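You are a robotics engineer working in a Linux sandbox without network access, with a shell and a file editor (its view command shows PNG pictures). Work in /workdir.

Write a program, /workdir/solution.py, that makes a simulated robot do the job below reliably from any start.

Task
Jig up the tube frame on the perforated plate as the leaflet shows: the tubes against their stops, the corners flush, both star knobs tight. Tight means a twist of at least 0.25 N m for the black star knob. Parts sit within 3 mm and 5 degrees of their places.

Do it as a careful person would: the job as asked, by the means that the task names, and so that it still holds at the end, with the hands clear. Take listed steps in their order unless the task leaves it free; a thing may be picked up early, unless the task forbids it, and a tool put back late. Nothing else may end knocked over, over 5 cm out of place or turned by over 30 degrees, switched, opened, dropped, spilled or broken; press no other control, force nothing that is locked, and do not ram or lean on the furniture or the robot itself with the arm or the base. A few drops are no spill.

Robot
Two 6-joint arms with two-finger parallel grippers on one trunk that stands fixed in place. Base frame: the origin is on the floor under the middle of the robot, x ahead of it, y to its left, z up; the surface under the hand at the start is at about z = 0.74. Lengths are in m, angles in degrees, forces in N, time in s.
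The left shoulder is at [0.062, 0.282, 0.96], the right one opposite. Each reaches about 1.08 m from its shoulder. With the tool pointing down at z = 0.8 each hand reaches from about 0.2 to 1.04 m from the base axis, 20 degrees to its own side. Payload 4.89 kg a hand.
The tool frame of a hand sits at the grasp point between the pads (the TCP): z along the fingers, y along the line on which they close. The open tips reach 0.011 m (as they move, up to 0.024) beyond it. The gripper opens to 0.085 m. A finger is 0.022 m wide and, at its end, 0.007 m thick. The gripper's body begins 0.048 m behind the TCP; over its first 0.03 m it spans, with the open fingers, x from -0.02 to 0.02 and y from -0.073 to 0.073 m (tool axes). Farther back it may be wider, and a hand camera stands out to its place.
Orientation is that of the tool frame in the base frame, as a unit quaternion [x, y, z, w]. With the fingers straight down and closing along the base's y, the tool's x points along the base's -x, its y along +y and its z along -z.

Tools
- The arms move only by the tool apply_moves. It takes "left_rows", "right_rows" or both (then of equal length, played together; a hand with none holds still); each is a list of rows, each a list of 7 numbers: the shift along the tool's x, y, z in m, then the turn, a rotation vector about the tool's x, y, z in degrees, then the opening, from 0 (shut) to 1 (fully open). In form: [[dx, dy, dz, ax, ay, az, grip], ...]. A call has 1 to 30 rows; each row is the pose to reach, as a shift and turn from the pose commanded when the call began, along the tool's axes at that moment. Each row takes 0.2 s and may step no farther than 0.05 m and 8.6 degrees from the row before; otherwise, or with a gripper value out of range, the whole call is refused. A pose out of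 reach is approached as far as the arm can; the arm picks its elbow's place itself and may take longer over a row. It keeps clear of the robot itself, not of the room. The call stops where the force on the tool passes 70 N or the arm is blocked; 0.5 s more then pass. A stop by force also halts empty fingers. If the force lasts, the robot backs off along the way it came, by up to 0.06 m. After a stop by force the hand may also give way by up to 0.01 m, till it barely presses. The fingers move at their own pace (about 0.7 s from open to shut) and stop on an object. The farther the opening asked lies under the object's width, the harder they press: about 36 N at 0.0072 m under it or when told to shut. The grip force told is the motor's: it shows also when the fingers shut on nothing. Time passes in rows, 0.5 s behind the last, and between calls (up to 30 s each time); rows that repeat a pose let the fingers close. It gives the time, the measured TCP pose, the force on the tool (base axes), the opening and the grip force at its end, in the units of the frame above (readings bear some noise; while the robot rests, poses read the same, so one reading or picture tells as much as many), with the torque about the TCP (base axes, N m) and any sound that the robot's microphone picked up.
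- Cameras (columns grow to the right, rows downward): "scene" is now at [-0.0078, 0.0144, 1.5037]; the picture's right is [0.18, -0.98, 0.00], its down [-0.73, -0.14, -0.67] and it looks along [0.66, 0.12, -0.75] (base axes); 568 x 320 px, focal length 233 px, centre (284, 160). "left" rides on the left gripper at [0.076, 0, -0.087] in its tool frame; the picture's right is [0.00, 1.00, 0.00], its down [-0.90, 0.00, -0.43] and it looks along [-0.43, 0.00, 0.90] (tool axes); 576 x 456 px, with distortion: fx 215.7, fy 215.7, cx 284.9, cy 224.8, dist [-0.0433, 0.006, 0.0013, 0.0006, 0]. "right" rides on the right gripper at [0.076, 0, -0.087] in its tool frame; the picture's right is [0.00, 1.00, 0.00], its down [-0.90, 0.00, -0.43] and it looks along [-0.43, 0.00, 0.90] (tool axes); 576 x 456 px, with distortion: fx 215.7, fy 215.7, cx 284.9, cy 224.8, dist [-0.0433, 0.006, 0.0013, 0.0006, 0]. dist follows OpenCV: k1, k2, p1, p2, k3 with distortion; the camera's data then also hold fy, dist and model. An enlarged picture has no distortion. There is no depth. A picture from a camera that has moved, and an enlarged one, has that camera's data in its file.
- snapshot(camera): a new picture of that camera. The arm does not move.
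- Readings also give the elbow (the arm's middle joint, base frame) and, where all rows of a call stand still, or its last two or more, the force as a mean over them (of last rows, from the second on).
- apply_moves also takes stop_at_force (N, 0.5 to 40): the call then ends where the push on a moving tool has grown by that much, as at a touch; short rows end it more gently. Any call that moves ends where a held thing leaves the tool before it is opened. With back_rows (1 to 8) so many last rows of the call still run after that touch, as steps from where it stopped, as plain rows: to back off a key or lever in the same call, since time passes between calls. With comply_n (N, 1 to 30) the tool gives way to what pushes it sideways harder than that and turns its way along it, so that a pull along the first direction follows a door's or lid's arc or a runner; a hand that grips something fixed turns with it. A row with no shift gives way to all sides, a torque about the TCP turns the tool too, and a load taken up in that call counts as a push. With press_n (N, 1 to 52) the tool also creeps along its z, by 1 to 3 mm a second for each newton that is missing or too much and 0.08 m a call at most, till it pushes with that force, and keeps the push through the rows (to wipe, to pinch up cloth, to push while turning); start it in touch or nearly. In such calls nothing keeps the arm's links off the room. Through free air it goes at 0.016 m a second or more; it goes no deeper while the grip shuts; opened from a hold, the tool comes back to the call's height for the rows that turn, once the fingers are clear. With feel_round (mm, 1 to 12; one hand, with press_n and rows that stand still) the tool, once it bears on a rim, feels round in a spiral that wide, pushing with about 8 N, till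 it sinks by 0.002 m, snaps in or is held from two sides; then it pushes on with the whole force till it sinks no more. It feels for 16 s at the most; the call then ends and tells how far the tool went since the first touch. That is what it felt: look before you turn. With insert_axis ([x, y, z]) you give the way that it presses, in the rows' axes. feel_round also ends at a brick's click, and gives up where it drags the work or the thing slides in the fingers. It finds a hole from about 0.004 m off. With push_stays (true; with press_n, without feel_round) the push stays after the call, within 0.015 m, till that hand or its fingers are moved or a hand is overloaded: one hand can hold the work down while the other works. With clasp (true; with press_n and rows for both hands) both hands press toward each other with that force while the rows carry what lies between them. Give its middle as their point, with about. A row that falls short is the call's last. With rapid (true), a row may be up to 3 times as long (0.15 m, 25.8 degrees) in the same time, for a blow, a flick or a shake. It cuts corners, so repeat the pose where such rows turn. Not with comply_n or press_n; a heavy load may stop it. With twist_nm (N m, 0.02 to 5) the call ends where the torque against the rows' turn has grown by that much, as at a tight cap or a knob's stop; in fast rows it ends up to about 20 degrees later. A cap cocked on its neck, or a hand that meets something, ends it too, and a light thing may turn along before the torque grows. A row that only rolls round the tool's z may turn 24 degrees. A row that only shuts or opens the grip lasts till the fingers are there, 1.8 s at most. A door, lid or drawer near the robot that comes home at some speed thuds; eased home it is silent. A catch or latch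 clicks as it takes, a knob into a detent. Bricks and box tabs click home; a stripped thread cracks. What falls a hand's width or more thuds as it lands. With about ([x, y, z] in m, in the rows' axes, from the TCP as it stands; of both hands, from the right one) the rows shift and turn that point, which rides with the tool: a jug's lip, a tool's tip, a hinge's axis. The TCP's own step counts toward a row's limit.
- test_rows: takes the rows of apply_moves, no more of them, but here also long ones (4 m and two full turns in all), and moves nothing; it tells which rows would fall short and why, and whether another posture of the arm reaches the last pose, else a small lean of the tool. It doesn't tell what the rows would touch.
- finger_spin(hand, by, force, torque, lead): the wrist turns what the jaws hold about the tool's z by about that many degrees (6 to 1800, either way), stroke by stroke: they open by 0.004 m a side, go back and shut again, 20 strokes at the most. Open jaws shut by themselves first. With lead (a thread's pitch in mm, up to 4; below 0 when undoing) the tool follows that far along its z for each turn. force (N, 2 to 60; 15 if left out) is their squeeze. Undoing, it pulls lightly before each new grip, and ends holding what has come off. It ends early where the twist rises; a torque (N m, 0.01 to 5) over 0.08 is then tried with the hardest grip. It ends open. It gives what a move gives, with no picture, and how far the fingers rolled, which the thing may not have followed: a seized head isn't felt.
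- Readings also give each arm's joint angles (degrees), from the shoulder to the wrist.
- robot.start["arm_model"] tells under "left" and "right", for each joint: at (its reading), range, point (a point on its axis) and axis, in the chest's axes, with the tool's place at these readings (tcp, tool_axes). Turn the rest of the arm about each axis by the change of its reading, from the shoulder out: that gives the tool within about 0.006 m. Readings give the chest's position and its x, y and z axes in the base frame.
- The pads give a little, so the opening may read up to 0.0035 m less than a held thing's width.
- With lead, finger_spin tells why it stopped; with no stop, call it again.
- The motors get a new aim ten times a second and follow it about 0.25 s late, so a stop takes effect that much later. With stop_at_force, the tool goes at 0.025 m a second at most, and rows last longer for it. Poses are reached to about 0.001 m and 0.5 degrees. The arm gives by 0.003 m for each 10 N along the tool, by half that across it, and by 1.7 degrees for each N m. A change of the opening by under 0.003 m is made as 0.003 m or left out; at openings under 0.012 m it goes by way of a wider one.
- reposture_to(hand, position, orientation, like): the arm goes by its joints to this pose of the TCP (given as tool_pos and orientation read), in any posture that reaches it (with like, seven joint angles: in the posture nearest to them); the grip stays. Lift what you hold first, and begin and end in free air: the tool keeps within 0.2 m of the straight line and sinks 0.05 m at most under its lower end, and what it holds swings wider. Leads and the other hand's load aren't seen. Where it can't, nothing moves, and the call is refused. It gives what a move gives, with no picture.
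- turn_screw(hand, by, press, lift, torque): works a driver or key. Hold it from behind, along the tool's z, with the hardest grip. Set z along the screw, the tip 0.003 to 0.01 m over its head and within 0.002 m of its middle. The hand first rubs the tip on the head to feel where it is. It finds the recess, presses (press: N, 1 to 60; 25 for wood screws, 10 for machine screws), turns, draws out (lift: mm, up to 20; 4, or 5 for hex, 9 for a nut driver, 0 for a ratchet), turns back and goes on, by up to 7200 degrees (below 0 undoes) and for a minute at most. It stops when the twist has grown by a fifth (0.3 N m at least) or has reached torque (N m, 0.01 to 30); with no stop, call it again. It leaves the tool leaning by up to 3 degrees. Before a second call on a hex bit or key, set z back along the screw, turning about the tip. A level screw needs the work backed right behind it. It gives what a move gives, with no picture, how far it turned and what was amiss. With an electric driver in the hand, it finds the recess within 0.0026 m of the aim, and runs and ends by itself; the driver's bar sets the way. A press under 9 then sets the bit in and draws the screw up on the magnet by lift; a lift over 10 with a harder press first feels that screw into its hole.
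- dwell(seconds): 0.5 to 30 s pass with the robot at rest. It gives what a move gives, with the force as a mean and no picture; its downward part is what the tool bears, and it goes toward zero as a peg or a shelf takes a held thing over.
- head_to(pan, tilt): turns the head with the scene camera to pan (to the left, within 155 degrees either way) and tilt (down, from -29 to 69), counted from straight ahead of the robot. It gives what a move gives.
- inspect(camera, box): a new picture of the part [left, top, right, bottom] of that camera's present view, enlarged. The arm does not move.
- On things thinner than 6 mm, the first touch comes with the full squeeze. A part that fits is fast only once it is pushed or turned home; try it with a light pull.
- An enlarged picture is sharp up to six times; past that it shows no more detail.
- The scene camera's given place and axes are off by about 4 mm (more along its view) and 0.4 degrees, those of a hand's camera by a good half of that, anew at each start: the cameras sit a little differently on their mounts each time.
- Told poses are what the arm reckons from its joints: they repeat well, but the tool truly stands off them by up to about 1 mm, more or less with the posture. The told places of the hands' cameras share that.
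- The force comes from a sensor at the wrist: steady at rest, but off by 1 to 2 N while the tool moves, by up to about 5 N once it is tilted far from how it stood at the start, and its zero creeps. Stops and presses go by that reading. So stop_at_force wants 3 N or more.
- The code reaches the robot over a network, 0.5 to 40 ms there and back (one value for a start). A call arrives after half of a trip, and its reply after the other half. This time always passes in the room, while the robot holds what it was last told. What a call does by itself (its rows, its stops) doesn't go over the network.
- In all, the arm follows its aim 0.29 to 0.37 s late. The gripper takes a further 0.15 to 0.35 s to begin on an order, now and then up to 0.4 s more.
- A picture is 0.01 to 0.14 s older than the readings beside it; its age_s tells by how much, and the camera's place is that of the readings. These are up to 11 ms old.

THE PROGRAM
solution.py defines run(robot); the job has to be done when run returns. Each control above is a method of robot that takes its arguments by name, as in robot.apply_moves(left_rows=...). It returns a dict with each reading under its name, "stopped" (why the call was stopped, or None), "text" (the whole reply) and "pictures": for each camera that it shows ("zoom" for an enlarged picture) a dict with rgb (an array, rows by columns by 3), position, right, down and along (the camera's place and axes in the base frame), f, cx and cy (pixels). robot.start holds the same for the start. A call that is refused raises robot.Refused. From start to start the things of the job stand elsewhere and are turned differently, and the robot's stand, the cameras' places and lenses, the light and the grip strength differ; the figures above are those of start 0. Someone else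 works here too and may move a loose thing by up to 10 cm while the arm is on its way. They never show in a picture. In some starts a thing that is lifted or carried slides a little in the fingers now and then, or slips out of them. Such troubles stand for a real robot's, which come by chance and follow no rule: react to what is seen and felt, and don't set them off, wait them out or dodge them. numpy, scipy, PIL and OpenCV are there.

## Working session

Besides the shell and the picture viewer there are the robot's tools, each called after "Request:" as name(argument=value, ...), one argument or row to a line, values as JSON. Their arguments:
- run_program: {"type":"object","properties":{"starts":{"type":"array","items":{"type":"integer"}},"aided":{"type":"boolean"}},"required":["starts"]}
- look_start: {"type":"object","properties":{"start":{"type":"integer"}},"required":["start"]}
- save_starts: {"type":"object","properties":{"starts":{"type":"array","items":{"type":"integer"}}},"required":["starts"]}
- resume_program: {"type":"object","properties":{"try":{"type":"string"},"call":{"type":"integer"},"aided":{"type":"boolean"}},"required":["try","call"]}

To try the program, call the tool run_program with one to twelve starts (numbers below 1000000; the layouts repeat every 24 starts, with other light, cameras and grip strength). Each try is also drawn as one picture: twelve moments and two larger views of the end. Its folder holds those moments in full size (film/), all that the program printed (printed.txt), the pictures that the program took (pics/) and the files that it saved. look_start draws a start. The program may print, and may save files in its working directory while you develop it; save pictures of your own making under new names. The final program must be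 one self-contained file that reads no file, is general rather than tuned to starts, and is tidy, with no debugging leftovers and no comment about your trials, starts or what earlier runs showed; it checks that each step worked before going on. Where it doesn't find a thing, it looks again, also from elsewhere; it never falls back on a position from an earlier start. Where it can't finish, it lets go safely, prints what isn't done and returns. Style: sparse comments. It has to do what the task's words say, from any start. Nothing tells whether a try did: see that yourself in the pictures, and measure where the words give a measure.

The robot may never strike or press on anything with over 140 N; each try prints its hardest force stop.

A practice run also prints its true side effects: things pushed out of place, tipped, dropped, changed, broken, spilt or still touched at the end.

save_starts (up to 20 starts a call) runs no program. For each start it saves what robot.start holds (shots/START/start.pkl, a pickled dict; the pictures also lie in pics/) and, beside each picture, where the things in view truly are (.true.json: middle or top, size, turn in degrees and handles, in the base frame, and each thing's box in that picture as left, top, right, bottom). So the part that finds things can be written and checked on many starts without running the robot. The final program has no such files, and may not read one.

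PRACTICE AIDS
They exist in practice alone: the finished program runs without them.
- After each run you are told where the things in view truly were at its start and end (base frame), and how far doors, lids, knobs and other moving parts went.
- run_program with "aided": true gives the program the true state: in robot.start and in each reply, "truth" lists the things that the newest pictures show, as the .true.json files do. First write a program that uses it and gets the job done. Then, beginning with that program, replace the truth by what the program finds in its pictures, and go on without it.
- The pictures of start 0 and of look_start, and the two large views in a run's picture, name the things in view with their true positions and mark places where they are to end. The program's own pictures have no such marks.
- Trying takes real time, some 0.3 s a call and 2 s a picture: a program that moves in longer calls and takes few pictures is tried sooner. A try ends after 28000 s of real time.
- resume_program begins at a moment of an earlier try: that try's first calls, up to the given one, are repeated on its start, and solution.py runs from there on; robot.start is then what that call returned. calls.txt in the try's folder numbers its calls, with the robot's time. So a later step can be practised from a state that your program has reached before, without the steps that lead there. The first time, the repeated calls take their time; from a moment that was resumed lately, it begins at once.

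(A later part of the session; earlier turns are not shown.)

```bash
cd /workdir; cat src/p5_planner.py
```

```text
# ---------------------------------------------------------------- planning

# Width across the grip, its height on the upright part, and the lowest place for the finger tips (mm).
GRIPS = {"stop": (25, 31, 23), "pin": (12, 34, 27.5), "ring": (28, 5.5, 1.5), "knob": (44, 20, 13.5),
         "long tube": (25, 15, 7), "short tube": (25, 15, 7), "cross plate": (40, 6, 1.8), "bar": (40, 7, 2.5)}
PAD = 11 * MM
AWKWARD = 9.0


@dataclass(eq=False)
class Grasp:
    held: Pose
    width: float
    opening: float
    cost: float

    @property
    def hand(self):
        return np.concatenate([hand_points(self.opening), hand_points(self.width)[::3]])


@dataclass
class Transfer:
    arm: Arm
    part: Part
    pick: np.ndarray
    cost: float
    grasp: Grasp
    goal: Part
    place: np.ndarray

    @property
    def swept(self):
        return tool_pose(self.pick).to_world(self.grasp.hand)


@dataclass
class Slide:
    """Moves a part over the table by the shifts: pinched from this opening, or pressed on with shut fingers."""
    arm: Arm
    part: Part
    pick: np.ndarray
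    cost: float
    opening: float
    shifts: list
    goal: Part
    swept: np.ndarray


def grip_sites(kind, tilt):
    """Where a resting part can be pinched: width, height on its axis, lowest tip height, yaw and cost."""
    shape = SHAPES[kind]
    if tilt == 0:
        return [(*np.array(GRIPS[kind]) * MM, 0, 0)]
    sites = [(2 * r, (z0 + z1) / 2, 2 * MM, 0, 2 * (r < shape.radius)) for r, _, z0, z1 in shape.solids]
    if tilt == 90:
        sites.append((shape.height, shape.height / 2, 2 * MM, 90, 2))
        sites += [(*site[:3], site[3] + 180, site[4]) for site in sites]
    return sites


@cache
def grasps(kind, tilt, slack):
    """Ways to hold a resting part, the best first; slack widens the opening."""
    part, found = Part.resting(kind, (0, 0), 0, tilt=tilt), []
    block = isinstance(part.shape, Block)
    leans = (0, 20, -20, 40, -40, 45, -45, -50) if tilt else (0, 12, -12, 20 if kind == "ring" else 24)
    offsets = [x for x in range(-48, 49, 8) if abs(x) < part.shape.length / MM / 2 - 12] if block else (0, -5, 5, -8, 8)
    for (width, height, lowest, yaw, cost), lean, offset in product(grip_sites(kind, tilt), leans, offsets):
        R = tool_pose(aim_at([0, 0, 0], yaw, lean)).R
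        anchor = part.pose.to_world(height * UP) + offset * MM * (part.axis if block else R[:, 0])
        depth = min((anchor[2] - lowest - PAD * abs(R[2, 0])) / -R[2, 2], 9 * MM)
        held = Pose(anchor + (depth - tip_reach(width)) * R[:, 2], R).inverse() @ part.pose
        if depth > 0 and not part.shape.contains(held.to_local(hand_points(width + 2 * MM))).any():
            cost += (0 if tilt else abs(lean) / 10) + (offset / (30 if block else 5)) ** 2
            for spare, extra in ((10 * MM, 0), (5 * MM, 1.5)):
                found.append(Grasp(held, width, width + slack + spare, cost + extra))
    return sorted(found, key=lambda grasp: grasp.cost)


def hover(part):
    """The height over its grip from which the hand's camera takes in the whole part."""
    return max(0.06, part.shape.radius)


def clear_height(aims, body, solids, margin):
    """The lowest height at which the body (points in the tool frame) clears the solids at all the aims."""
    height = 0.0
    for aim in aims:
        points = tool_pose(at_height(aim, 0)).to_world(body)
        height = max(height, TABLE + margin - points[:, 2].min())
        for solid in solids:
            low = points[points[:, 2] + height < solid.top + margin]
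            low = low[outside(solid, low) < margin]
            if len(low):
                height = solid.top + margin - low[:, 2].min()
    return height


def swept(points, shifts):
    """The points as they pass through the shifts, one after the other."""
    legs = zip([0 * UP, *shifts], shifts)
    return np.concatenate([points + shift for a, b in legs for shift in np.linspace(a, b, int(apart(a, b) / 0.01) + 2)])


def cheapest(actions, enough=2.0):
    best = None
    for action in filter(None, actions):
        if best is None or action.cost < best.cost:
            best = action
        if best.cost < enough:
            break
    return best


class Planner:
    """Finds the next thing to do with one loose part."""

    def __init__(self, bench, arms, part):
        self.bench, self.arms, self.part = bench, arms, part
        self.solids = bench.solids(but=part)
        self.aim = cache(self.aim)

    def risk(self, aim, points, under=False):
        """The cost of bringing the hand's points there: for tight room and for having missed there before."""
        gap = min(clearance(points, self.solids, under), 6 * (points[:, 2].min() - TABLE)) / MM
        misses = sum(apart(aim, miss) < 6 * MM and abs(wrap(aim[3] - miss[3], 180)) < 25 for miss in self.bench.misses)
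        return max(7 - gap, 0) ** 2 / 8 + AWKWARD * misses if gap > 0.5 else np.inf

    def aim(self, arm, grasp, part):
        """The cost and aim of the best way to hold the part, where it is, with this grasp."""
        pose, spins = part.level, (0, 180)
        if part.round:
            pose, spins = Pose(pose.p, self.bench.plate.R @ rot_y(part.tilt)), np.arange(0, 360, 7.5)
        easy, options = arm.easy_yaw(pose.p), []
        for spin in spins:
            tool = pose @ Pose([0, 0, 0], rot_z(spin)) @ grasp.held.inverse()
            if abs(tool.R[2, 1]) < 0.1 and tool.R[2, 2] < -0.6 and (aim := aim_of(tool, easy))[4] < 46:
                stretch = max(apart(aim, arm.points[0]) - 0.8, 0)
                options.append((((aim[3] - easy) / 130) ** 2 + 4 * stretch, aim))
        best, hand = (np.inf, None), grasp.hand
        for cost, aim in sorted(options, key=lambda option: option[0]):
            if cost < best[0] and arm.near(aim):
                cost += self.risk(aim, tool_pose(aim).to_world(hand))
                if cost < best[0] and arm.reaches(aim, raised(aim, hover(part) + 0.04)):
                    best = (cost, aim)
        return best

    def transfer(self, part, goal):
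        rolled = abs(part.pose.R[2, 1]) * part.shape.height if isinstance(part.shape, Block) else 0
        if self.bench.tucked(part):
            return None
        best = None
        for grasp, (rank, arm) in product(grasps(part.kind, part.tilt, round(rolled, 3)), enumerate(self.arms)):
            cost, limit = grasp.cost + 0.4 * rank, best.cost if best else np.inf
            if cost < limit:
                pick_cost, pick = self.aim(arm, grasp, part)
                if cost + pick_cost < limit:
                    place_cost, place = self.aim(arm, grasp, goal)
                    if cost + pick_cost + place_cost < limit:
                        best = Transfer(arm, part, pick, cost + pick_cost + place_cost, grasp, goal, place)
        return best

    def rests(self, part, tilt, most):
        """Ways to put the part down on roomy spots of the table, the nearest spots first."""
        spots = self.bench.bare
        room = np.min([outside(solid, spots) for solid in self.solids], 0)
        effort = (np.linalg.norm(spots - part.middle, axis=1) + 2 * np.maximum(spots[:, 0] - 0.75, 0)
                  + 6 * np.maximum(0.13 - self.bench.inland(spots), 0) - 2 * np.minimum(room, 0.1))
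        effort[room < part.shape.radius + 0.025] = np.inf
        yaws = range(0, 360, 45) if tilt == 90 else (0, 90) if isinstance(part.shape, Block) else (0,)
        for _ in range(most):
            if np.isfinite(effort).any():
                spot = spots[effort.argmin()]
                effort[np.linalg.norm(spots - spot, axis=1) < 0.09] = np.inf
                yield from (Part.resting(part.kind, spot, TABLE, yaw, tilt) for yaw in yaws)

    def to_table(self, part, tilt):
        return cheapest(self.transfer(part, rest) for rest in self.rests(part, tilt, 5))

    def advance(self, part, goal):
        """Take an upright part to its goal, and turn any other a quarter turn toward upright."""
        return self.to_table(part, max(part.tilt - 90, 0)) if part.tilt else self.transfer(part, goal)

    def relay(self, part, goal):
        """Move the part to a spot from which it can advance."""
        for rest in self.rests(part, part.tilt, 25):
            first = self.transfer(part, rest)
            then = first and self.advance(rest, goal)
            if then and then.cost < AWKWARD:
                return replace(first, cost=first.cost + then.cost + 3)
        return None

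    def slide(self, slides, goal):
        """A good one of the slides that scrape nothing and leave the part where it can advance."""
        least = min(clearance(self.part.skin(), self.solids, under=True), 0) - 0.5 * MM

        def fits(slide):
            path = swept(slide.goal.skin() - slide.shifts[-1], slide.shifts)
            middle, slab = slide.goal.middle, self.bench.slab
            room = self.bench.inland(middle) if middle[2] < PLATE_TOP else -outside(slab, middle)
            free = room > 0.025 and not self.bench.tucked(slide.goal)
            return free and clearance(path, self.solids, under=True) > least

        def followed_up(slide):
            then = self.advance(slide.goal, goal) or self.relay(slide.goal, goal)
            return then and replace(slide, cost=slide.cost / 2 + then.cost + 1)

        return cheapest(map(followed_up, islice(filter(fits, slides), 12)), AWKWARD)

    def drags(self):
        """Ways to slide a low, flat part with the shut fingers pressing on its top."""
        part, skin = self.part, self.part.skin()
        low, top = part.heights()
        if part.tilt % 180 or top - low > 28 * MM or min(abs(low - TABLE), abs(low - PLATE_TOP)) > 3 * MM:
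            return
        crown = skin[skin[:, 2] > top - 0.5 * MM].mean(0) + UP * tip_reach(0)
        for distance, angle in product((0.025, 0.05, 0.08, 0.12), (90, -90, 0, 180, 45, -45, 135, -135)):
            way, drags = rot_z(part.bearing + angle)[:, 0], []
            for arm, lead, yaw in product(self.arms, (0, 8, 18), (0, 90)):
                easy, shift = arm.easy_yaw(crown), way * distance
                pick = aim_at(crown + lead * MM * way, easy + wrap(heading(way) + yaw - easy, 180))
                hand = swept(tool_pose(pick).to_world(hand_points(0.0)), [shift])
                cost = lead / 4 + self.risk(pick, hand)
                if np.isfinite(cost) and arm.reaches(pick, shifted(pick, shift), raised(pick, hover(part))):
                    drags.append(Slide(arm, part, pick, cost, 0.0, [shift], part.shifted(shift), hand))
            yield from filter(None, [cheapest(drags, 0)])

    def pinches(self, out, beyond):
        """Slides with no way yet: the fingers lean in under the plate's edge, close along it and square the part."""
        part = self.part
        square = part.turned(rot_z(wrap(heading(out) - part.bearing, 90)) @ part.pose.R)
        width, span = (round(np.ptp(p.skin() @ np.cross(UP, out)), 3) for p in (square, part))
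        opening = max(width, span) + 12 * MM
        for arm, lean, side, inward in product(self.arms, (0, 15, 30, 40), (1, -1), (0, 6 * MM)) if span < 0.06 else ():
            sin, cos = np.sin(np.radians(lean)), np.cos(np.radians(lean))
            height = max(1.5 * MM + PAD * sin, 4 * MM)
            nearest = (PAD + 3 * MM - (PLATE_UNDERSIDE - TABLE - height) * sin) / cos
            tip = np.r_[(part.middle + out * max(nearest - beyond, -inward))[:2], TABLE + height]
            easy = arm.easy_yaw(tip)
            pick = aim_at(tip, easy + wrap(heading(side * out) - easy), -side * lean)
            across, _, along = tool_pose(pick).to_local(part.middle)
            off = max(abs(across) - PAD + 4 * MM, along + 3 * MM, 0)
            pick = shifted(pick, -tip_reach(width) * tool_pose(pick).R[:, 2])
            if off < 10 * MM and arm.reaches(pick, backed(pick)):
                hand = tool_pose(pick).to_world(np.concatenate([hand_points(opening), hand_points(width)]))
                cost = off / (2 * MM) + lean / 50 + self.risk(pick, hand, under=True)
                yield Slide(arm, part, pick, cost, opening, [], square, hand[hand[:, 2] < STUD_TOP + 0.02])

    def draws(self):
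        """Ways to pinch a part at or under the plate's edge and draw it into the open."""
        slab, middle = self.bench.slab, self.part.middle
        local = slab.foot.to_local(middle)[:2]
        beyond = abs(local) - slab[1:3]
        for k in np.argsort(-beyond) if beyond.max() < 0.03 and middle[2] < PLATE_UNDERSIDE else ():
            out = slab.foot.R[:, k] * np.sign(local[k])
            pinches = sorted((p for p in self.pinches(out, beyond[k]) if np.isfinite(p.cost)), key=lambda p: p.cost)
            ways = product(pinches[:4], np.arange(0, 0.2, 0.02), (1, -1), (0.05 - beyond[k], 0))
            for pinch, distance, side, outward in ways:
                aside = side * distance * np.cross(UP, out)
                shifts = [aside, aside + outward * out]
                end, path = shifted(pinch.pick, shifts[1]), swept(pinch.swept, shifts)
                cost = max(pinch.cost, self.risk(end, path, under=True), self.risk(end, pinch.swept + shifts[1]))
                if np.isfinite(cost) and pinch.arm.reaches(end, backed(end)):
                    yield replace(pinch, cost=cost, shifts=shifts, goal=pinch.goal.shifted(shifts[1]), swept=path)

    def detours(self, goal):
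        yield self.relay(self.part, goal)
        yield self.slide(self.draws(), goal)
        yield self.slide(self.drags(), goal)

    def make_room(self, goal):
        """Move away the loose part that is most in the way."""
        alone = copy.copy(self.bench)
        alone.loose, others = [self.part], [part for part in self.bench.loose if part is not self.part]
        planner = Planner(alone, self.arms, self.part)
        then = cheapest(chain([planner.advance(self.part, goal)], planner.detours(goal)), AWKWARD)
        if then and others:
            other = min(others, key=lambda part: clearance(then.swept, part.solids()))
            planner = Planner(self.bench, self.arms, other)
            for place in (self.part, then.goal):
                planner.solids.append(Solid(Pose(place.middle), place.shape.radius + 0.06, None, TABLE - 0.01))
            if clearance(then.swept, other.solids()) < 5 * MM and (first := planner.to_table(other, other.tilt)):
                return replace(first, cost=first.cost + then.cost + 4)
        return None


def next_action(bench, arms, goal):
    """The next transfer or slide toward the goal, or None. Parts that lie on other things are taken down first."""
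    for part in sorted(filter(perched, bench.loose), key=lambda part: -part.middle[2]):
        planner = Planner(bench, arms, part)
        if action := cheapest(planner.to_table(part, tilt) for tilt in sorted({max(part.tilt - 90, 0), part.tilt})):
            return action
    parts = sorted(bench.loose, key=lambda part: (part.tilt, apart(part.middle, goal.middle)))
    planners = [Planner(bench, arms, part) for part in parts if part.kind == goal.kind]
    best = cheapest(planner.advance(planner.part, goal) for planner in planners)
    detours = (detour for planner in planners for detour in planner.detours(goal))
    return cheapest(chain([best], detours, (planner.make_room(goal) for planner in planners)), AWKWARD)
```

```bash
cd /workdir; cat src/p6_job.py
```

```text
# ---------------------------------------------------------------- the job

WIDE = [108, 0, 468, 285]
LOOKOUT = 1.05
NUDGES = (0, -0.025, 0.025, -0.05, -0.012, 0.012)
THREAD = 9 * MM
SEATED = 3.5 * MM


def steps():
    """The leaflet's steps: kind, name of the place, and the part's pose in the plate's frame."""
    def at(kind, names, z):
        return [(kind, name, Pose(hole(name) + UP * z * MM)) for name in names]

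    return (at("stop", ("B1", "F1", "A3", "G3", "B5", "F5"), -18) + at("pin", ("D2", "D4"), -18)
            + [("long tube", name, Pose([x * MM, 0, 0], rot_z(90))) for name, x in (("B5-F5", 75), ("B1-F1", -75))]
            + [("short tube", name, Pose([0, y * MM, 0])) for name, y in (("A3", 125), ("G3", -125))]
            + at("cross plate", ("D3",), 8) + at("bar", STUDS, 25) + at("ring", STUDS, 37) + at("knob", STUDS, 55))


class Surprise(Exception):
    """Things are not as they were last seen."""


class Unfinished(Exception):
    """The job can't go on."""


def aligned(aim, held, goal):
    """The aim, near this one, that brings a held part (its pose in the tool frame) to the goal."""
    aim, tool = aim.copy(), tool_pose(aim)
    part = tool @ held
    aim[4] -= np.degrees(np.arcsin(np.cross(part.R[:, 2], goal.pose.R[:, 2]) @ tool.R[:, 1]))
    if isinstance(goal.shape, Block):
        aim[3] += wrap(goal.pose.yaw - part.yaw, 180)
    aim[:3] = goal.pose.p - tool_pose(aim).R @ held.p
    return aim


def around(part, margin):
    skin = part.skin(0.02)
    return np.concatenate([skin + shift for shift in circle(margin, 0, count=8)[0]])


def fit_held(view, load):
    """The held part's pose in the tool frame, as the picture shows it."""
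    tool, shape = view.tool, load.shape
    pose, pivot = tool @ load.pose, tool.to_world(UP * 0.015)
    across = tool.R[:, 1]
    along = np.cross(across, UP)
    motions = np.array([shift_along(along), shift_along(across), turn_about(UP), shift_along(UP), turn_about(across)])
    doubt = [3, 1, 20 if load.kind == "knob" else 0.5, 3, 5]
    steady, agree = refine([view], shape, pose, motions[:3], doubt[:3], pivot, held=True, reaches=(5, 3, 2, 1.5))
    poses = [moved(pose, motions[4:], [pitch], pivot) for pitch in (0, -2, 2, -5, 5, -9, 9, -14, 14, -20, 20)]
    ends_show = (abs(view.outline(shape, pose, held=True)[3][:, 0]) < 0.7).sum() >= 10
    slid = search([view], shape, poses, (along, UP), (10 * MM * ends_show, 10 * MM), held=True)[0]
    slid, slid_agree = refine([view], shape, slid, motions, doubt, pivot, held=True)
    # Parts slide downward, so any other shift needs stronger evidence.
    odd = abs((slid.p - pose.p) @ along) + 2 * max(slid.p[2] - pose.p[2], 0)
    return tool.inverse() @ (slid if slid_agree > agree + 0.14 + 0.02 * odd / MM else steady)


def between(aims):
    """Closely spaced aims on the straight lines through these."""
    path = []
    for a, b in zip(aims, aims[1:]):
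        count = int(max(apart(a, b) / 0.015, apart(a[3:], b[3:]) / 6)) + 2
        path += [a + share * (b - a) for share in np.linspace(0, 1, count)]
    return path


class Job:
    def __init__(self, robot):
        self.robot = robot
        self.arms = [Arm(robot, side) for side in ("right", "left")]
        self.bench = None
        self.grasp = self.load = None
        self.goals, self.doubtful, self.tight = [], [], []

    @property
    def arm(self):
        return self.arms[0]

    # -------- moving

    def go(self, *aims, **options):
        stopped = self.arm.move(*aims, **options)
        if stopped:
            raise Surprise(stopped)

    def feel(self, aim, force=8):
        """Go gently straight above the aim and on to it. Gives the reason if the hand was stopped."""
        return self.arm.move(at_height(aim, self.arm.aim[2]), aim, step=4 * MM, stop_at_force=force)

    def travel(self, aim, above=0.0, opening=None):
        """Rise, cross over as low as is clear, and come to a clear height over the aim."""
        arm, margin = self.arm, 12 * MM
        openings = {arm.opening, arm.opening if opening is None else opening}
        body = np.concatenate([hand_points(round(min(w, FULL_OPENING), 3)) for w in openings])
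        if self.load:
            body = np.concatenate([body, self.load.skin()])
        solids = self.bench.solids() if self.bench else []
        end = max(clear_height([aim], body, solids, margin), aim[2] + above)
        # A leaning hand that swings round far out may leave the arm's reach, so it can go by way of no lean.
        ways = ([aim], [np.r_[arm.aim[:4], 0], np.r_[aim[:4], 0], aim])
        way = min(ways, key=lambda aims: np.mean([not arm.reaches(at_height(a, end + 0.03))
                                                  for a in between([arm.aim, *aims])[::3]]))
        path = between([arm.aim, *way])
        sag = 0.1 * self.load.shape.radius if self.load and len(path) > 2 else 0
        cross = clear_height(path, body, solids, margin) + sag
        step = 0.035 if self.load else 0.047
        if cross > arm.aim[2] + 2 * MM:
            self.go(at_height(arm.aim, cross), step=step, settle=0)
        if opening is not None:
            arm.set_opening(opening)
        if cross > end + 2 * MM or len(way) > 1:
            self.go(*(at_height(a, max(cross, end)) for a in way), step=step, settle=0)
        self.go(at_height(aim, end), step=step, settle=2)

    def park(self):
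        self.travel(aim_at([0.42, self.arm.sign * 0.62, LOOKOUT]), opening=FULL_OPENING)

    def use(self, arm):
        if arm is not self.arm:
            self.park()
            self.arms.reverse()

    def use_for(self, part):
        """Work with an arm that reaches over the part, the present one if it does."""
        point = part.middle + UP * (hover(part) + 0.02)
        self.use(min(self.arms, key=lambda arm: not arm.reaches(aim_at(point, arm.easy_yaw(point)))))
        return self.arm

    def look_from(self, point, yaw=0, lean=0, at=None):
        """A picture, wide or of these points, with the hand at the point or as near to there as it gets."""
        arm = self.arm
        aim = aim_at([max(point[0], 0.38), arm.sign * max(arm.sign * point[1], -0.25), point[2]], yaw, lean)
        for _ in range(20):
            if not arm.reaches(aim):
                aim[:2] -= 0.012 * unit(aim[:2] - arm.points[0][:2])
                aim[4] += 1.5
        self.travel(aim, opening=FULL_OPENING)
        return arm.look(box=WIDE) if at is None else arm.look(at)

    # -------- looking

    def find_bench(self):
        pictures = self.robot.start["pictures"]
        views = [View(pictures["scene"])] + [View(pictures[arm.side], None, arm.tool, arm.opening) for arm in self.arms]
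        plate = find_plate(views)
        self.use(self.arms[1])
        for pan, tilt in ((0, 45), (25, 50), (-25, 50), (0, 60)):
            if plate is None:
                self.park()
                self.robot.head_to(pan=pan, tilt=tilt)
                plate = find_plate([View(self.robot.snapshot(camera="scene")["pictures"]["scene"])])
        if plate is None:
            raise Unfinished("the plate is not in sight")
        self.bench = Bench(plate)

    def calibrate(self):
        views, sign = [], self.arm.sign
        for x, y, z, yaw in ((-0.03, 0.06, 0.2, 0), (-0.05, -0.01, 0.15, -65), (-0.06, 0.06, 0.15, 55),
                             (-0.08, 0, 0.25, -30), (-0.05, 0.1, 0.25, 30)):
            views.append(self.look_from(self.bench.plate.p + [x, sign * y, z], sign * yaw))
            found = calibrate(views, self.bench.plate) if len(views) >= 3 else None
            if found:
                self.arm.mount, self.bench.plate = found
                return
        raise Unfinished("the plate's holes can't be made out")

    def look_round(self, nudge=0.0):
        """Pictures of the whole table, from both hands."""
        views = []
        for arm in list(self.arms):
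            self.use(arm)
            if arm.mount is None:
                self.calibrate()
            middle = (0, 0.02) if arm.side == "left" else (0.19, 0.02)
            for x, y in np.array([middle, (0, 0.24), (0.22, 0.26), (0.22, 0.48), (0, 0.48)]) + nudge:
                views.append(self.look_from([*(self.bench.plate.p[:2] + [x, arm.sign * y]), LOOKOUT]))
        return views

    def take_stock(self):
        views = self.look_round()
        self.bench.take_stock(views)
        self.search(views)

    def study(self, guesses):
        """Look at a spot from four sides. Gives the stray part that lies there, or None."""
        spot = guesses[0].middle
        self.use(self.arms[int(self.arm.sign * spot[1] < -0.1)])
        points = np.concatenate([around(guess, 0.08) for guess in guesses])
        views = [self.look_from([spot[0] + x, spot[1] + y, LOOKOUT - 0.08], at=points)
                 for x, y in ((0.03, 0.12), (0.1, 0), (0.03, -0.12), (-0.06, 0))]
        return self.bench.stray(views, guesses)

    def peek(self, side, kinds):
        """Look in under the plate's edge on one side for parts of these kinds."""
        plate = self.bench.plate
        self.use(self.arms[int(self.arm.sign != side)])
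        points = plate.to_world([[x, side * 0.155, z] for x in (-0.15, 0.15) for z in (-0.07, 0.01)])
        stations = plate.to_world([[x, side * 0.27, 0.055] for x in (-0.09, 0, 0.09)])
        views = [self.look_from(station, -90 * side, 45, points) for station in stations]
        for kind in kinds:
            guesses = self.bench.under_edge(views, kind, side)
            self.bench.loose += filter(None, [self.bench.stray(views, guesses)])

    def look_again(self, nudge):
        """Keep the loose parts that are still where they were, and search for the others."""
        bench = self.bench
        self.empty_hand()
        self.arm.move(at_height(self.arm.aim, max(self.arm.aim[2], LOOKOUT - 0.1)))
        views = self.look_round(nudge)
        bench.loose = [part for part in bench.loose if bench.still_there(views, part)]
        self.search(views)
        self.doubtful = [part for part in bench.placed if isinstance(part.shape, Block)]

    def search(self, views):
        bench = self.bench
        guesses = best_first(guess for kind in COUNTS if bench.missing(kind) for guess in bench.suspects(views, kind))
        for _ in range(4 + 2 * sum(map(bench.missing, COUNTS))):
            if guesses:
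                near = [guess for guess in guesses if apart(guess.middle, guesses[0].middle) < 0.04]
                bench.loose += filter(None, [self.study(near[:6])])
                guesses = [guess for guess in guesses if guess not in near and bench.missing(guess.kind)]
        for side in (1, -1):
            if kinds := list(filter(bench.missing, ("stop", "pin", "ring", "knob"))):
                self.peek(side, kinds)

    def plate_near(self, view, point):
        """The plate's pose by the holes in this view, true at the point; None if too few of them show."""
        bodies = [part.skin(0.02) for part in self.bench.placed]
        if self.load:
            bodies.append(view.tool.to_world(self.load.skin(0.02)))
        view, shape = view.without(bodies), SHAPES["plate"]
        if len(view.outline(shape, self.bench.plate)[0]) < 50:
            return None
        pose = search([view], shape, [self.bench.plate], np.eye(3)[:2], (5 * MM, 5 * MM))[0]
        pose, agree = refine([view], shape, pose, SLIDE_AND_TURN, (5, 5, 0.5), point)
        return pose if agree > 0.3 else None

    def as_seen(self, view, part):
        """Where the arm that took the view reckons a place on the plate to be."""
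        plate = self.plate_near(view, part.pose.p)
        if plate is None:
            raise Surprise("the plate's holes don't show")
        return replace(part, pose=plate @ self.bench.plate.inverse() @ part.pose)

    def look_at(self, part):
        """Update a loose part from close by. Gives the shift from the bench's places to this arm's."""
        view = self.arm.look(around(part, 0.06))
        seen = confirmed(self.bench.clear_view(view, part), part, 6 * MM)
        if seen is None:
            raise Surprise(f"the {part.kind} is no longer there")
        plate = self.plate_near(view, seen.middle) if outside(self.bench.slab, seen.middle) < 0.06 else None
        shift = plate.to_world(self.bench.plate.to_local(seen.middle)) - seen.middle if plate else np.zeros(3)
        part.pose = seen.pose.shifted(-shift)
        return shift

    # -------- handling

    def holding(self):
        return -4 * MM < self.arm.opening - self.grasp.width < 2.5 * MM

    def take(self, plan):
        """Pick the part up. Gives the plan as it stands after a close look, or None if it no longer works."""
        arm, part = self.arm, plan.part
        self.travel(plan.pick, hover(part), plan.grasp.opening)
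        shift = self.look_at(part)
        plan = Planner(self.bench, [arm], part).transfer(part, plan.goal)
        if plan is None:
            return None
        pick, self.grasp = shifted(plan.pick, shift), plan.grasp
        self.travel(pick, opening=plan.grasp.opening)
        self.bench.misses.append(plan.pick)
        if self.feel(pick, 6) and arm.aim[2] > pick[2] + 2 * MM:
            raise Surprise(f"something is in the way of the {part.kind}")
        arm.fingers_to(0)
        if not self.holding():
            arm.fingers_to(max(plan.grasp.opening, arm.opening + 8 * MM))
            raise Surprise(f"the {part.kind} was missed")
        pose = part.level if isinstance(part.shape, Block) else part.pose
        self.load = Part(part.kind, arm.tool.inverse() @ pose.shifted(shift))
        self.bench.misses.pop()
        self.bench.loose.remove(part)
        return plan

    def insert(self, aim, overshoot=4 * MM):
        """Lower the load to the aim, feeling round for the way in if it catches. Tells whether it got there."""
        arm = self.arm
        for last in (False, True):
            self.feel(raised(aim, -overshoot))
            if not self.holding():
                raise Surprise(f"the {self.load.kind} slipped out")
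            if arm.aim[2] < aim[2] + SEATED or last:
                return arm.aim[2] < aim[2] + SEATED
            down = arm.tool.R.T @ -UP
            arm.play(np.zeros((3, 6)), press_n=10, feel_round=4, insert_axis=[float(v) for v in down])
            aim = at_height(arm.aim, aim[2])

    def lay_tube(self, aim, goal):
        """Lower a tube a little short of its stops, bring it against them and set it down."""
        outward = unit((goal.pose.p - self.bench.plate.p) * [1, 1, 0])
        slack, height = (2.7 * MM, 12 * MM) if goal.kind == "long tube" else (1.8 * MM, 6 * MM)
        if not self.insert(shifted(raised(aim, height), -slack * outward), overshoot=0):
            return False
        self.arm.move(shifted(self.arm.aim, (slack + 2 * MM) * outward), step=MM, stop_at_force=5)
        self.feel(at_height(self.arm.aim, aim[2] - 4 * MM), 10)
        return self.arm.aim[2] < aim[2] + SEATED

    def release(self):
        self.load = None
        self.arm.fingers_to(self.grasp.opening)

    def set_down(self, aim, rest):
        """Put the load on the table."""
        self.travel(aim)
        load = Part(rest.kind, fit_held(self.arm.look(box=WIDE), self.load))
        aim = aligned(aim, load.pose, rest)
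        self.feel(raised(aim, -10 * MM), 5)
        self.release()
        self.bench.loose.append(rest)

    def fit_in(self, aim, goal):
        """Put the load in its place in the jig."""
        for _ in range(3):
            self.travel(aim)
            if not self.holding():
                raise Surprise(f"the {goal.kind} slipped out")
            view = self.arm.look(box=WIDE)
            self.load.pose = fit_held(view, self.load)
            target = self.as_seen(view, goal)
            aim = aligned(aim, self.load.pose, target)
            self.go(at_height(aim, self.arm.aim[2]), settle=2)
            if self.lay_tube(aim, target) if "tube" in goal.kind else self.insert(aim):
                self.release()
                self.bench.placed.append(goal)
                return
        raise Surprise(f"the {goal.kind} won't go in")

    def drag(self, plan):
        arm, part, shift = self.arm, plan.part, plan.shifts[0]
        self.travel(plan.pick, hover(part), 0.04)
        before = part.middle
        pick = shifted(plan.pick, self.look_at(part) + part.middle - before)
        self.travel(pick, opening=0.0)
        self.bench.misses.append(plan.pick)
        self.feel(raised(pick, -4 * MM), 5)
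        if abs(arm.aim[2] - pick[2]) > 3 * MM:
            raise Surprise(f"the {part.kind} was missed")
        count = int(np.linalg.norm(shift) / (5 * MM)) + 1
        shares = np.clip(np.arange(-2, count + 2) / count, 0, 1)
        arm.play(np.outer(shares, np.r_[arm.tool.R.T @ shift, 0, 0, 0]), press_n=10)
        part.pose = part.pose.shifted((arm.aim - pick)[:3] * [1, 1, 0])

    def draw(self, plan):
        arm, part = self.arm, plan.part
        self.travel(backed(plan.pick), opening=plan.opening)
        self.bench.misses.append(plan.pick)
        if self.feel(backed(plan.pick)):
            raise Surprise(f"something is in the way of the {part.kind}")
        arm.move(plan.pick, step=4 * MM, stop_at_force=8)
        arm.fingers_to(0)
        start, caught = arm.aim, arm.opening > 6 * MM
        if caught:
            arm.move(*(shifted(start, shift) for shift in plan.shifts), step=5 * MM, stop_at_force=15)
        part.pose = plan.goal.pose.shifted((arm.aim - start)[:3] * [1, 1, 0] - plan.shifts[-1])
        arm.fingers_to(plan.opening)
        arm.move(backed(arm.aim), step=5 * MM, stop_at_force=15)
        if not caught:
            raise Surprise(f"the {part.kind} was missed")

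    def check(self, goal, aim):
        """Look at a placed part from over the aim; if it is off its place, it counts as loose again."""
        self.travel(aim, above=hover(goal))
        view = self.arm.look(around(goal, 0.07))
        target = self.as_seen(view, goal)
        seen = confirmed(view, target, 5 * MM)
        turned = abs(wrap(seen.pose.yaw - target.pose.yaw, 180)) if seen and isinstance(goal.shape, Block) else 0
        if seen and apart(seen.middle, target.middle) < 2.3 * MM and turned < 3:
            return
        self.bench.placed.remove(goal)
        if seen is None:
            raise Surprise(f"the {goal.kind} is not in its place")
        self.bench.loose.append(replace(seen, pose=goal.pose @ target.pose.inverse() @ seen.pose))

    def empty_hand(self):
        """Put down whatever the hand still holds."""
        if self.load is None:
            return
        arm = self.arm
        arm.play(np.zeros((4, 6)))
        if self.holding():
            part = Part(self.load.kind, arm.tool @ self.load.pose)
            planner = Planner(self.bench, [arm], part)
            for rest in planner.rests(part, part.tilt, 40):
                _, aim = planner.aim(arm, self.grasp, rest)
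                if aim is not None:
                    return self.set_down(aim, rest)
            self.feel(at_height(arm.aim, TABLE), 5)
        self.release()

    def step_toward(self, goal):
        """Do one thing toward getting a part to its goal."""
        plan = next_action(self.bench, self.arms, goal)
        if plan is None:
            raise Surprise(f"no {goal.kind} is within reach")
        self.use(plan.arm)
        try:
            if isinstance(plan, Slide):
                return self.draw(plan) if plan.opening else self.drag(plan)
            taken = self.take(plan)
        except Surprise:
            self.bench.loose = [part for part in self.bench.loose if part is not plan.part]
            raise
        if taken and taken.goal is goal:
            self.fit_in(taken.place, goal)
            self.check(goal, self.arm.aim)
        elif taken:
            self.set_down(taken.place, taken.goal)

    def tighten(self, knob):
        """Screw the knob down in strokes, till it bears a slow twist from a fresh grip."""
        width, _, lowest = np.array(GRIPS["knob"]) * MM
        opening, top = width + 12 * MM, knob.pose.p + UP * (lowest + tip_reach(width))
        arm = self.use_for(knob)
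        start = aim_at(top, arm.easy_yaw(top) + 150)
        self.travel(aim_at(top, arm.easy_yaw(top)), 0.05, opening)
        start[:2] = self.as_seen(arm.look(box=WIDE), knob).pose.p[:2]
        turned, snug = 0.0, 0
        for _ in range(18):
            arm.roll(arm.aim[3] - start[3] if not snug else -60)
            aim = raised(start, -min(turned / 360 * THREAD_PITCH, THREAD))
            aim[3] = arm.aim[3]
            self.feel(aim)
            arm.fingers_to(0)
            if abs(arm.opening - width) > 4 * MM:
                arm.fingers_to(opening)
                self.bench.placed.remove(knob)
                raise Surprise("a knob is not on its stud")
            before = arm.aim[3]
            if snug:
                stopped = arm.roll(40, step=3, twist_nm=0.38)["stopped"]
            else:
                stopped = arm.roll(300, sink=THREAD_PITCH * 300 / 360, step=18, twist_nm=0.15)["stopped"]
            turned += before - arm.aim[3]
            snug = snug + 1 if stopped or abs(arm.torque[2]) > 0.3 else 0
            arm.fingers_to(opening)
            if snug == 3:
                self.tight.append(knob)
                return
        raise Unfinished("a knob would not get tight")

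    def done(self, goal):
        return goal in (self.tight if goal.kind == "knob" else self.bench.placed)

    def proceed(self, goal):
        bench = self.bench
        if self.doubtful and not any(map(perched, bench.loose)):
            part = self.doubtful.pop(0)
            if part in bench.placed and not bench.covered(part):
                self.check(part, aim_at(part.middle, self.use_for(part).easy_yaw(part.middle)))
        elif goal in bench.placed:
            self.tighten(goal)
        else:
            self.step_toward(goal)

    def work(self):
        self.find_bench()
        self.take_stock()
        self.goals = [Part(kind, self.bench.plate @ pose) for kind, _, pose in steps()]
        tries, surprises = Counter(), 0
        while goal := next((goal for goal in self.goals if not self.done(goal)), None):
            tries[goal] += 1
            if tries[goal] > 30 or surprises > len(NUDGES):
                raise Unfinished(f"a {goal.kind} could not be put in place")
            try:
                if surprises:
                    self.look_again(NUDGES[surprises - 1])
                self.proceed(goal)
                surprises = 0
            except Surprise as surprise:
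                print(f"{surprise}; looking again")
                surprises += 1

    def stand_clear(self):
        self.empty_hand()
        self.park()


def run(robot):
    job = Job(robot)
    for stage in (job.work, job.stand_clear):
        try:
            stage()
        except (Unfinished, Surprise, robot.Refused) as trouble:
            print(f"Stopped: {trouble}")
    left = [f"{kind} at {name}" for (kind, name, _), goal in zip_longest(steps(), job.goals)
            if not (goal and job.done(goal))]
    print("Not done: " + ", ".join(left) if left else "The frame is jigged up and both knobs are tight.")
```

```bash
cd /workdir; cat inj.sh x_inject.py x_debug.py lg.py; ls runs | tail -30; df -h /workdir | tail -1
```

```text
#!/bin/sh
# inj.sh "SEED=0;MOST=9;LATE=.3;UNTIL=99;CHANCE={}"
cd /workdir; cat src/p[0-9]_*.py > lib.py; (cat lib.py x_debug.py x_inject.py; echo "$1") > solution.py


# ======== development: let parts go on the way, and skip a step that fails
_run2 = run
def run(robot):
    rng = np.random.default_rng(int(sum(robot.start["left_tool_pos"]) * 1e4 + robot.start["pictures"]["left"]["rgb"].mean() * 100) + SEED)
    S = dict(arm=None, done=set(), n=0)
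    fit, play, proceed = Job.fit_in, Arm.play, Job.proceed
    def _fit(self, aim, goal):
        k = self.goals.index(goal); S["job"] = self
        if k not in S["done"] and S["n"] < MOST:
            S["done"].add(k)
            if rng.random() < CHANCE.get(goal.kind, .3): S["arm"] = self.arm; S["late"] = rng.random() < LATE; S["share"] = rng.uniform(.3, 1) if not S["late"] else rng.uniform(0, .9)
        try: return fit(self, aim, goal)
        finally: S["arm"] = None
    def _play(self, rows, **o):
        if S["arm"] is self and not o:
            job = S["job"]; P = np.array([self.tool.to_world(np.array(r[:3])) for r in rows])
            moving = np.linalg.norm(np.diff(np.vstack([self.tool.p, P])[:, :2], axis=0), axis=1) > .004
            near = np.flatnonzero(moving) if S["late"] else np.arange(len(P))
            if len(near):
                k = near[int(S["share"] * len(near))]; S["arm"] = None; S["n"] += 1
                g = min((self.opening + .012) / FULL_OPENING, 1)
                R = [[float(v) for v in r] + [float(self.grip if i < k else g)] for i, r in enumerate(rows[:k + 2])]
                self.grip = g
                self.read(robot.apply_moves(**{self.side + "_rows": R}))
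                kind = job.load.kind; job.load = None
                raise Surprise(f"DROPPED {kind} at {((P[k] - [*job.bench.plate.p[:2], TABLE]) * 1e3).round().astype(int)}")
        return play(self, rows, **o)
    def _proceed(self, goal):
        if self.goals.index(goal) >= UNTIL: raise Unfinished("dev end")
        try: proceed(self, goal); S["bad"] = 0
        except Surprise as e:
            S["bad"] = S.get("bad", 0) + 1
            if S["bad"] < 3 or "within reach" not in str(e): raise
            print("SKIP", goal.kind); S["bad"] = 0
            self.bench.placed.append(goal); self.tight.append(goal)
            if not self.bench.missing(goal.kind) >= 0: self.bench.loose.remove([p for p in self.bench.loose if p.kind == goal.kind][0])
    Job.fit_in, Arm.play, Job.proceed = _fit, _play, _proceed
    _run2(robot)


# ======== development logging only
import pickle as _pickle, time as _time
_run = run
TRUTH = {}
def run(robot):
    log = open("log.txt", "w"); views = []; events = []
    def P(*a):
        print(*a, file=log, flush=True)
    np.set_printoptions(precision=4, suppress=True, linewidth=200)
    play, look, read = Arm.play, Arm.look, Arm.read
    def _read(self, reply):
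        self.reply = reply; self.force = np.array(reply[self.side + "_force"]); return read(self, reply)
    Arm.read = _read
    class Tap:
        def __getattr__(self, n): return getattr(robot, n)
        def inspect(self, **k):
            r = robot.inspect(**k); TRUTH[len(views)] = r.get("truth") or []; return r
    def _play(self, rows, **o):
        r = play(self, rows, **o)
        P(f"  t{r['t']:.1f} {self.side[0]} n{len(rows)} {o or ''} aim {self.aim[:3]} {self.aim[3:].round(1)} w{self.opening*1e3:.1f} F{self.force.round(1)} T{self.torque.round(2)}", r["stopped"] or "", r.get("sound") or "")
        if "feel_round" in o or "twist_nm" in o: P("     ", [l for l in r["text"].splitlines() if not l.startswith(("left_", "right_", "chest", "head", "t:"))])
        return r
    def _look(self, *a, **k):
        v = look(self, *a, **k); v.n = len(views)
        views.append(dict(light=True, n=v.n, mount=self.mount and (self.mount.p, self.mount.R), tool=(v.tool.p, v.tool.R), opening=v.opening, told=(v.told.p, v.told.R), f=v.f, centre=v.centre, side=self.side, t=self.reply["t"], truth=TRUTH.get(v.n)))
        P(f"  look #{v.n}")
        return v
    Arm.play, Arm.look = _play, _look
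    def show(x):
        if isinstance(x, Part): return f"<{x.kind} {x.middle} b{x.bearing:.1f} t{np.degrees(np.arccos(np.clip(x.pose.R[2,2],-1,1))):.0f} m{x.merit:.2f}>"
        if isinstance(x, Pose): return f"<{x.p} {turn_of(x.R).round(1)}>"
        if isinstance(x, Transfer): return f"[{x.arm.side} {show(x.part)} pick{x.pick} place{x.place} open{x.grasp.opening:.3f} c{x.cost:.1f}]"
        if isinstance(x, Slide): return f"[{x.arm.side} {show(x.part)} pick{x.pick} shift{x.shifts} c{x.cost:.1f}]"
        if isinstance(x, View): return f"#{x.n}"
        if isinstance(x, list) and x: return f"{len(x)}x{show(x[0])}"
        return str(x) if isinstance(x, (str, float, int, bool, np.ndarray, np.bool_, type(None))) else type(x).__name__
    def note(kind, v, **k): views[v.n].setdefault("notes", []).append(dict(what=kind, **k))
    pk = lambda p: p and (p.kind, p.pose.p, p.pose.R, p.merit)
    def state(b): return dict(plate=(b.plate.p, b.plate.R), rack=pk(b.rack), leaflet=pk(b.leaflet), bare=b.bare, corners=b.corners, loose=[pk(p) for p in b.loose], placed=[pk(p) for p in b.placed], misses=list(b.misses))
    def dump(): _pickle.dump(views, open("views.pkl", "wb")); _pickle.dump(events, open("events.pkl", "wb"))
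    def wrap_(name):
        f = getattr(Job, name)
        def g(self, *a, **k):
            P(name, *map(show, a))
            if name in ("search", "step_toward", "tighten"): dump()
            if name in ("study", "search", "step_toward", "peek"):
                events.append(dict(what=name, bench=state(self.bench), n=len(views), args=[pk(p) for p in a[0]] if name == "study" else pk(a[0]) if name == "step_toward" else None, arm=self.arm.side)); e = events[-1]
            try: r = f(self, *a, **k)
            except Exception as x:
                P(" !", name, repr(x)); raise
            if r is not None: P(" ->", name, show(r))
            if name == "study":
                e["result"] = pk(r); c = (r or a[0][0]).middle; rel = lambda c: ((np.array(c) - [*self.bench.plate.p[:2], TABLE]) * 1e3).round().astype(int)
                T = [t for i in range(e["n"], len(views)) for t in TRUTH.get(i, []) if np.linalg.norm(t["centre"] - c) < .03]
                t = min(T, key=lambda t: np.linalg.norm(t["centre"] - c), default=None)
                line = f"STUDY {a[0][0].kind} g{a[0][0].merit:.2f} at {rel(c)} -> " + (f"{r.kind} t{np.degrees(np.arccos(np.clip(r.pose.R[2,2],-1,1))):.0f} m{r.merit:.2f}" if r else "None") + (f" | true t{t['tilt']} err {((c - t['centre']) * 1e3).round().astype(int)}" if t else "")
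                P(line); print(line)
            if name == "search":
                P("   missing", {k: self.bench.missing(k) for k in COUNTS if self.bench.missing(k)}, "plate", show(self.bench.plate)); [P("   ", show(p)) for p in self.bench.loose]
            if name == "as_seen": note("target", a[0], part=r.kind, pose=(r.pose.p, r.pose.R), goal=(a[1].pose.p, a[1].pose.R), plate=(self.bench.plate.p, self.bench.plate.R))
            return r
        setattr(Job, name, g)
    for n in "look_again search study step_toward take look_at as_seen insert set_down fit_in drag draw peek check empty_hand tighten".split(): wrap_(n)
    G = globals(); fh, cf = G["fit_held"], G["confirmed"]
    def _fh(view, load):
        r = fh(view, load); d = r.p - load.pose.p
        P("   held", load.kind, "d", (d * 1e3).round(2), "turn", turn_of(r.R @ load.pose.R.T).round(1))
        note("held", view, part=load.kind, before=(load.pose.p, load.pose.R), pose=(r.p, r.R)); return r
    def _cf(view, part, span):
        r = cf(view, part, span)
        if view.camera.p[2] < 1.08:
            P("   confirmed", show(r), "d", None if r is None else ((r.middle - part.middle) * 1e3).round(2))
            note("confirm", view, part=part.kind, before=(part.pose.p, part.pose.R), pose=r and (r.pose.p, r.pose.R))
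        return r
    G["fit_held"], G["confirmed"] = _fh, _cf
    try: _run(Tap())
    finally:
        import resource; dump(); P("rss", resource.getrusage(0).ru_maxrss // 1024, "cpu", round(_time.process_time()))
import sys,re
# lg.py run start_pattern nth nlines
run,pat,nth,n=sys.argv[1],sys.argv[2],int(sys.argv[3]),int(sys.argv[4]); back=int(sys.argv[5]) if len(sys.argv)>5 else 0
L=open(f'runs/{run}/log.txt').read().splitlines()
idx=[i for i,l in enumerate(L) if re.search(pat,l)]
i=idx[nth]
for l in L[max(i-back,0):i+n]:
    if l.startswith(('as_seen','look_at','  look')): 
        if l.startswith('  look'): print(l,end=';')
        continue
    l=re.sub(r'stopped in row (\d+) \(\w+ hand\): (.{0,28}).*',r'STOP\1 \2',l).replace("{'stop_at_force': ","{f").replace('aim ','')
    print(re.sub(r'\s+',' ',l)[:230])
021_start7
021_start8
021_start9
022_start5
023_start24
023_start25
023_start26
023_start28
023_start29
023_start30
023_start31
023_start34
024_start48
024_start49
024_start50
024_start51
024_start52
024_start53
025_start54
025_start55
025_start56
025_start57
025_start58
025_start59
026_start72
026_start73
026_start74
026_start75
026_start76
026_start77
/dev/vda        252G  5.9G   76G   8% /
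```

```bash
cd /workdir; cp -r src src_027; sh inj.sh "SEED=0;MOST=6;LATE=.3;UNTIL=99;CHANCE={'stop':0,'pin':0,'long tube':.3,'short tube':.4,'cross plate':.6,'bar':.5,'ring':.5,'knob':.7}"; tail -3 solution.py
```

```text
    Job.fit_in, Arm.play, Job.proceed = _fit, _play, _proceed
    _run2(robot)
SEED=0;MOST=6;LATE=.3;UNTIL=99;CHANCE={'stop':0,'pin':0,'long tube':.3,'short tube':.4,'cross plate':.6,'bar':.5,'ring':.5,'knob':.7}
```

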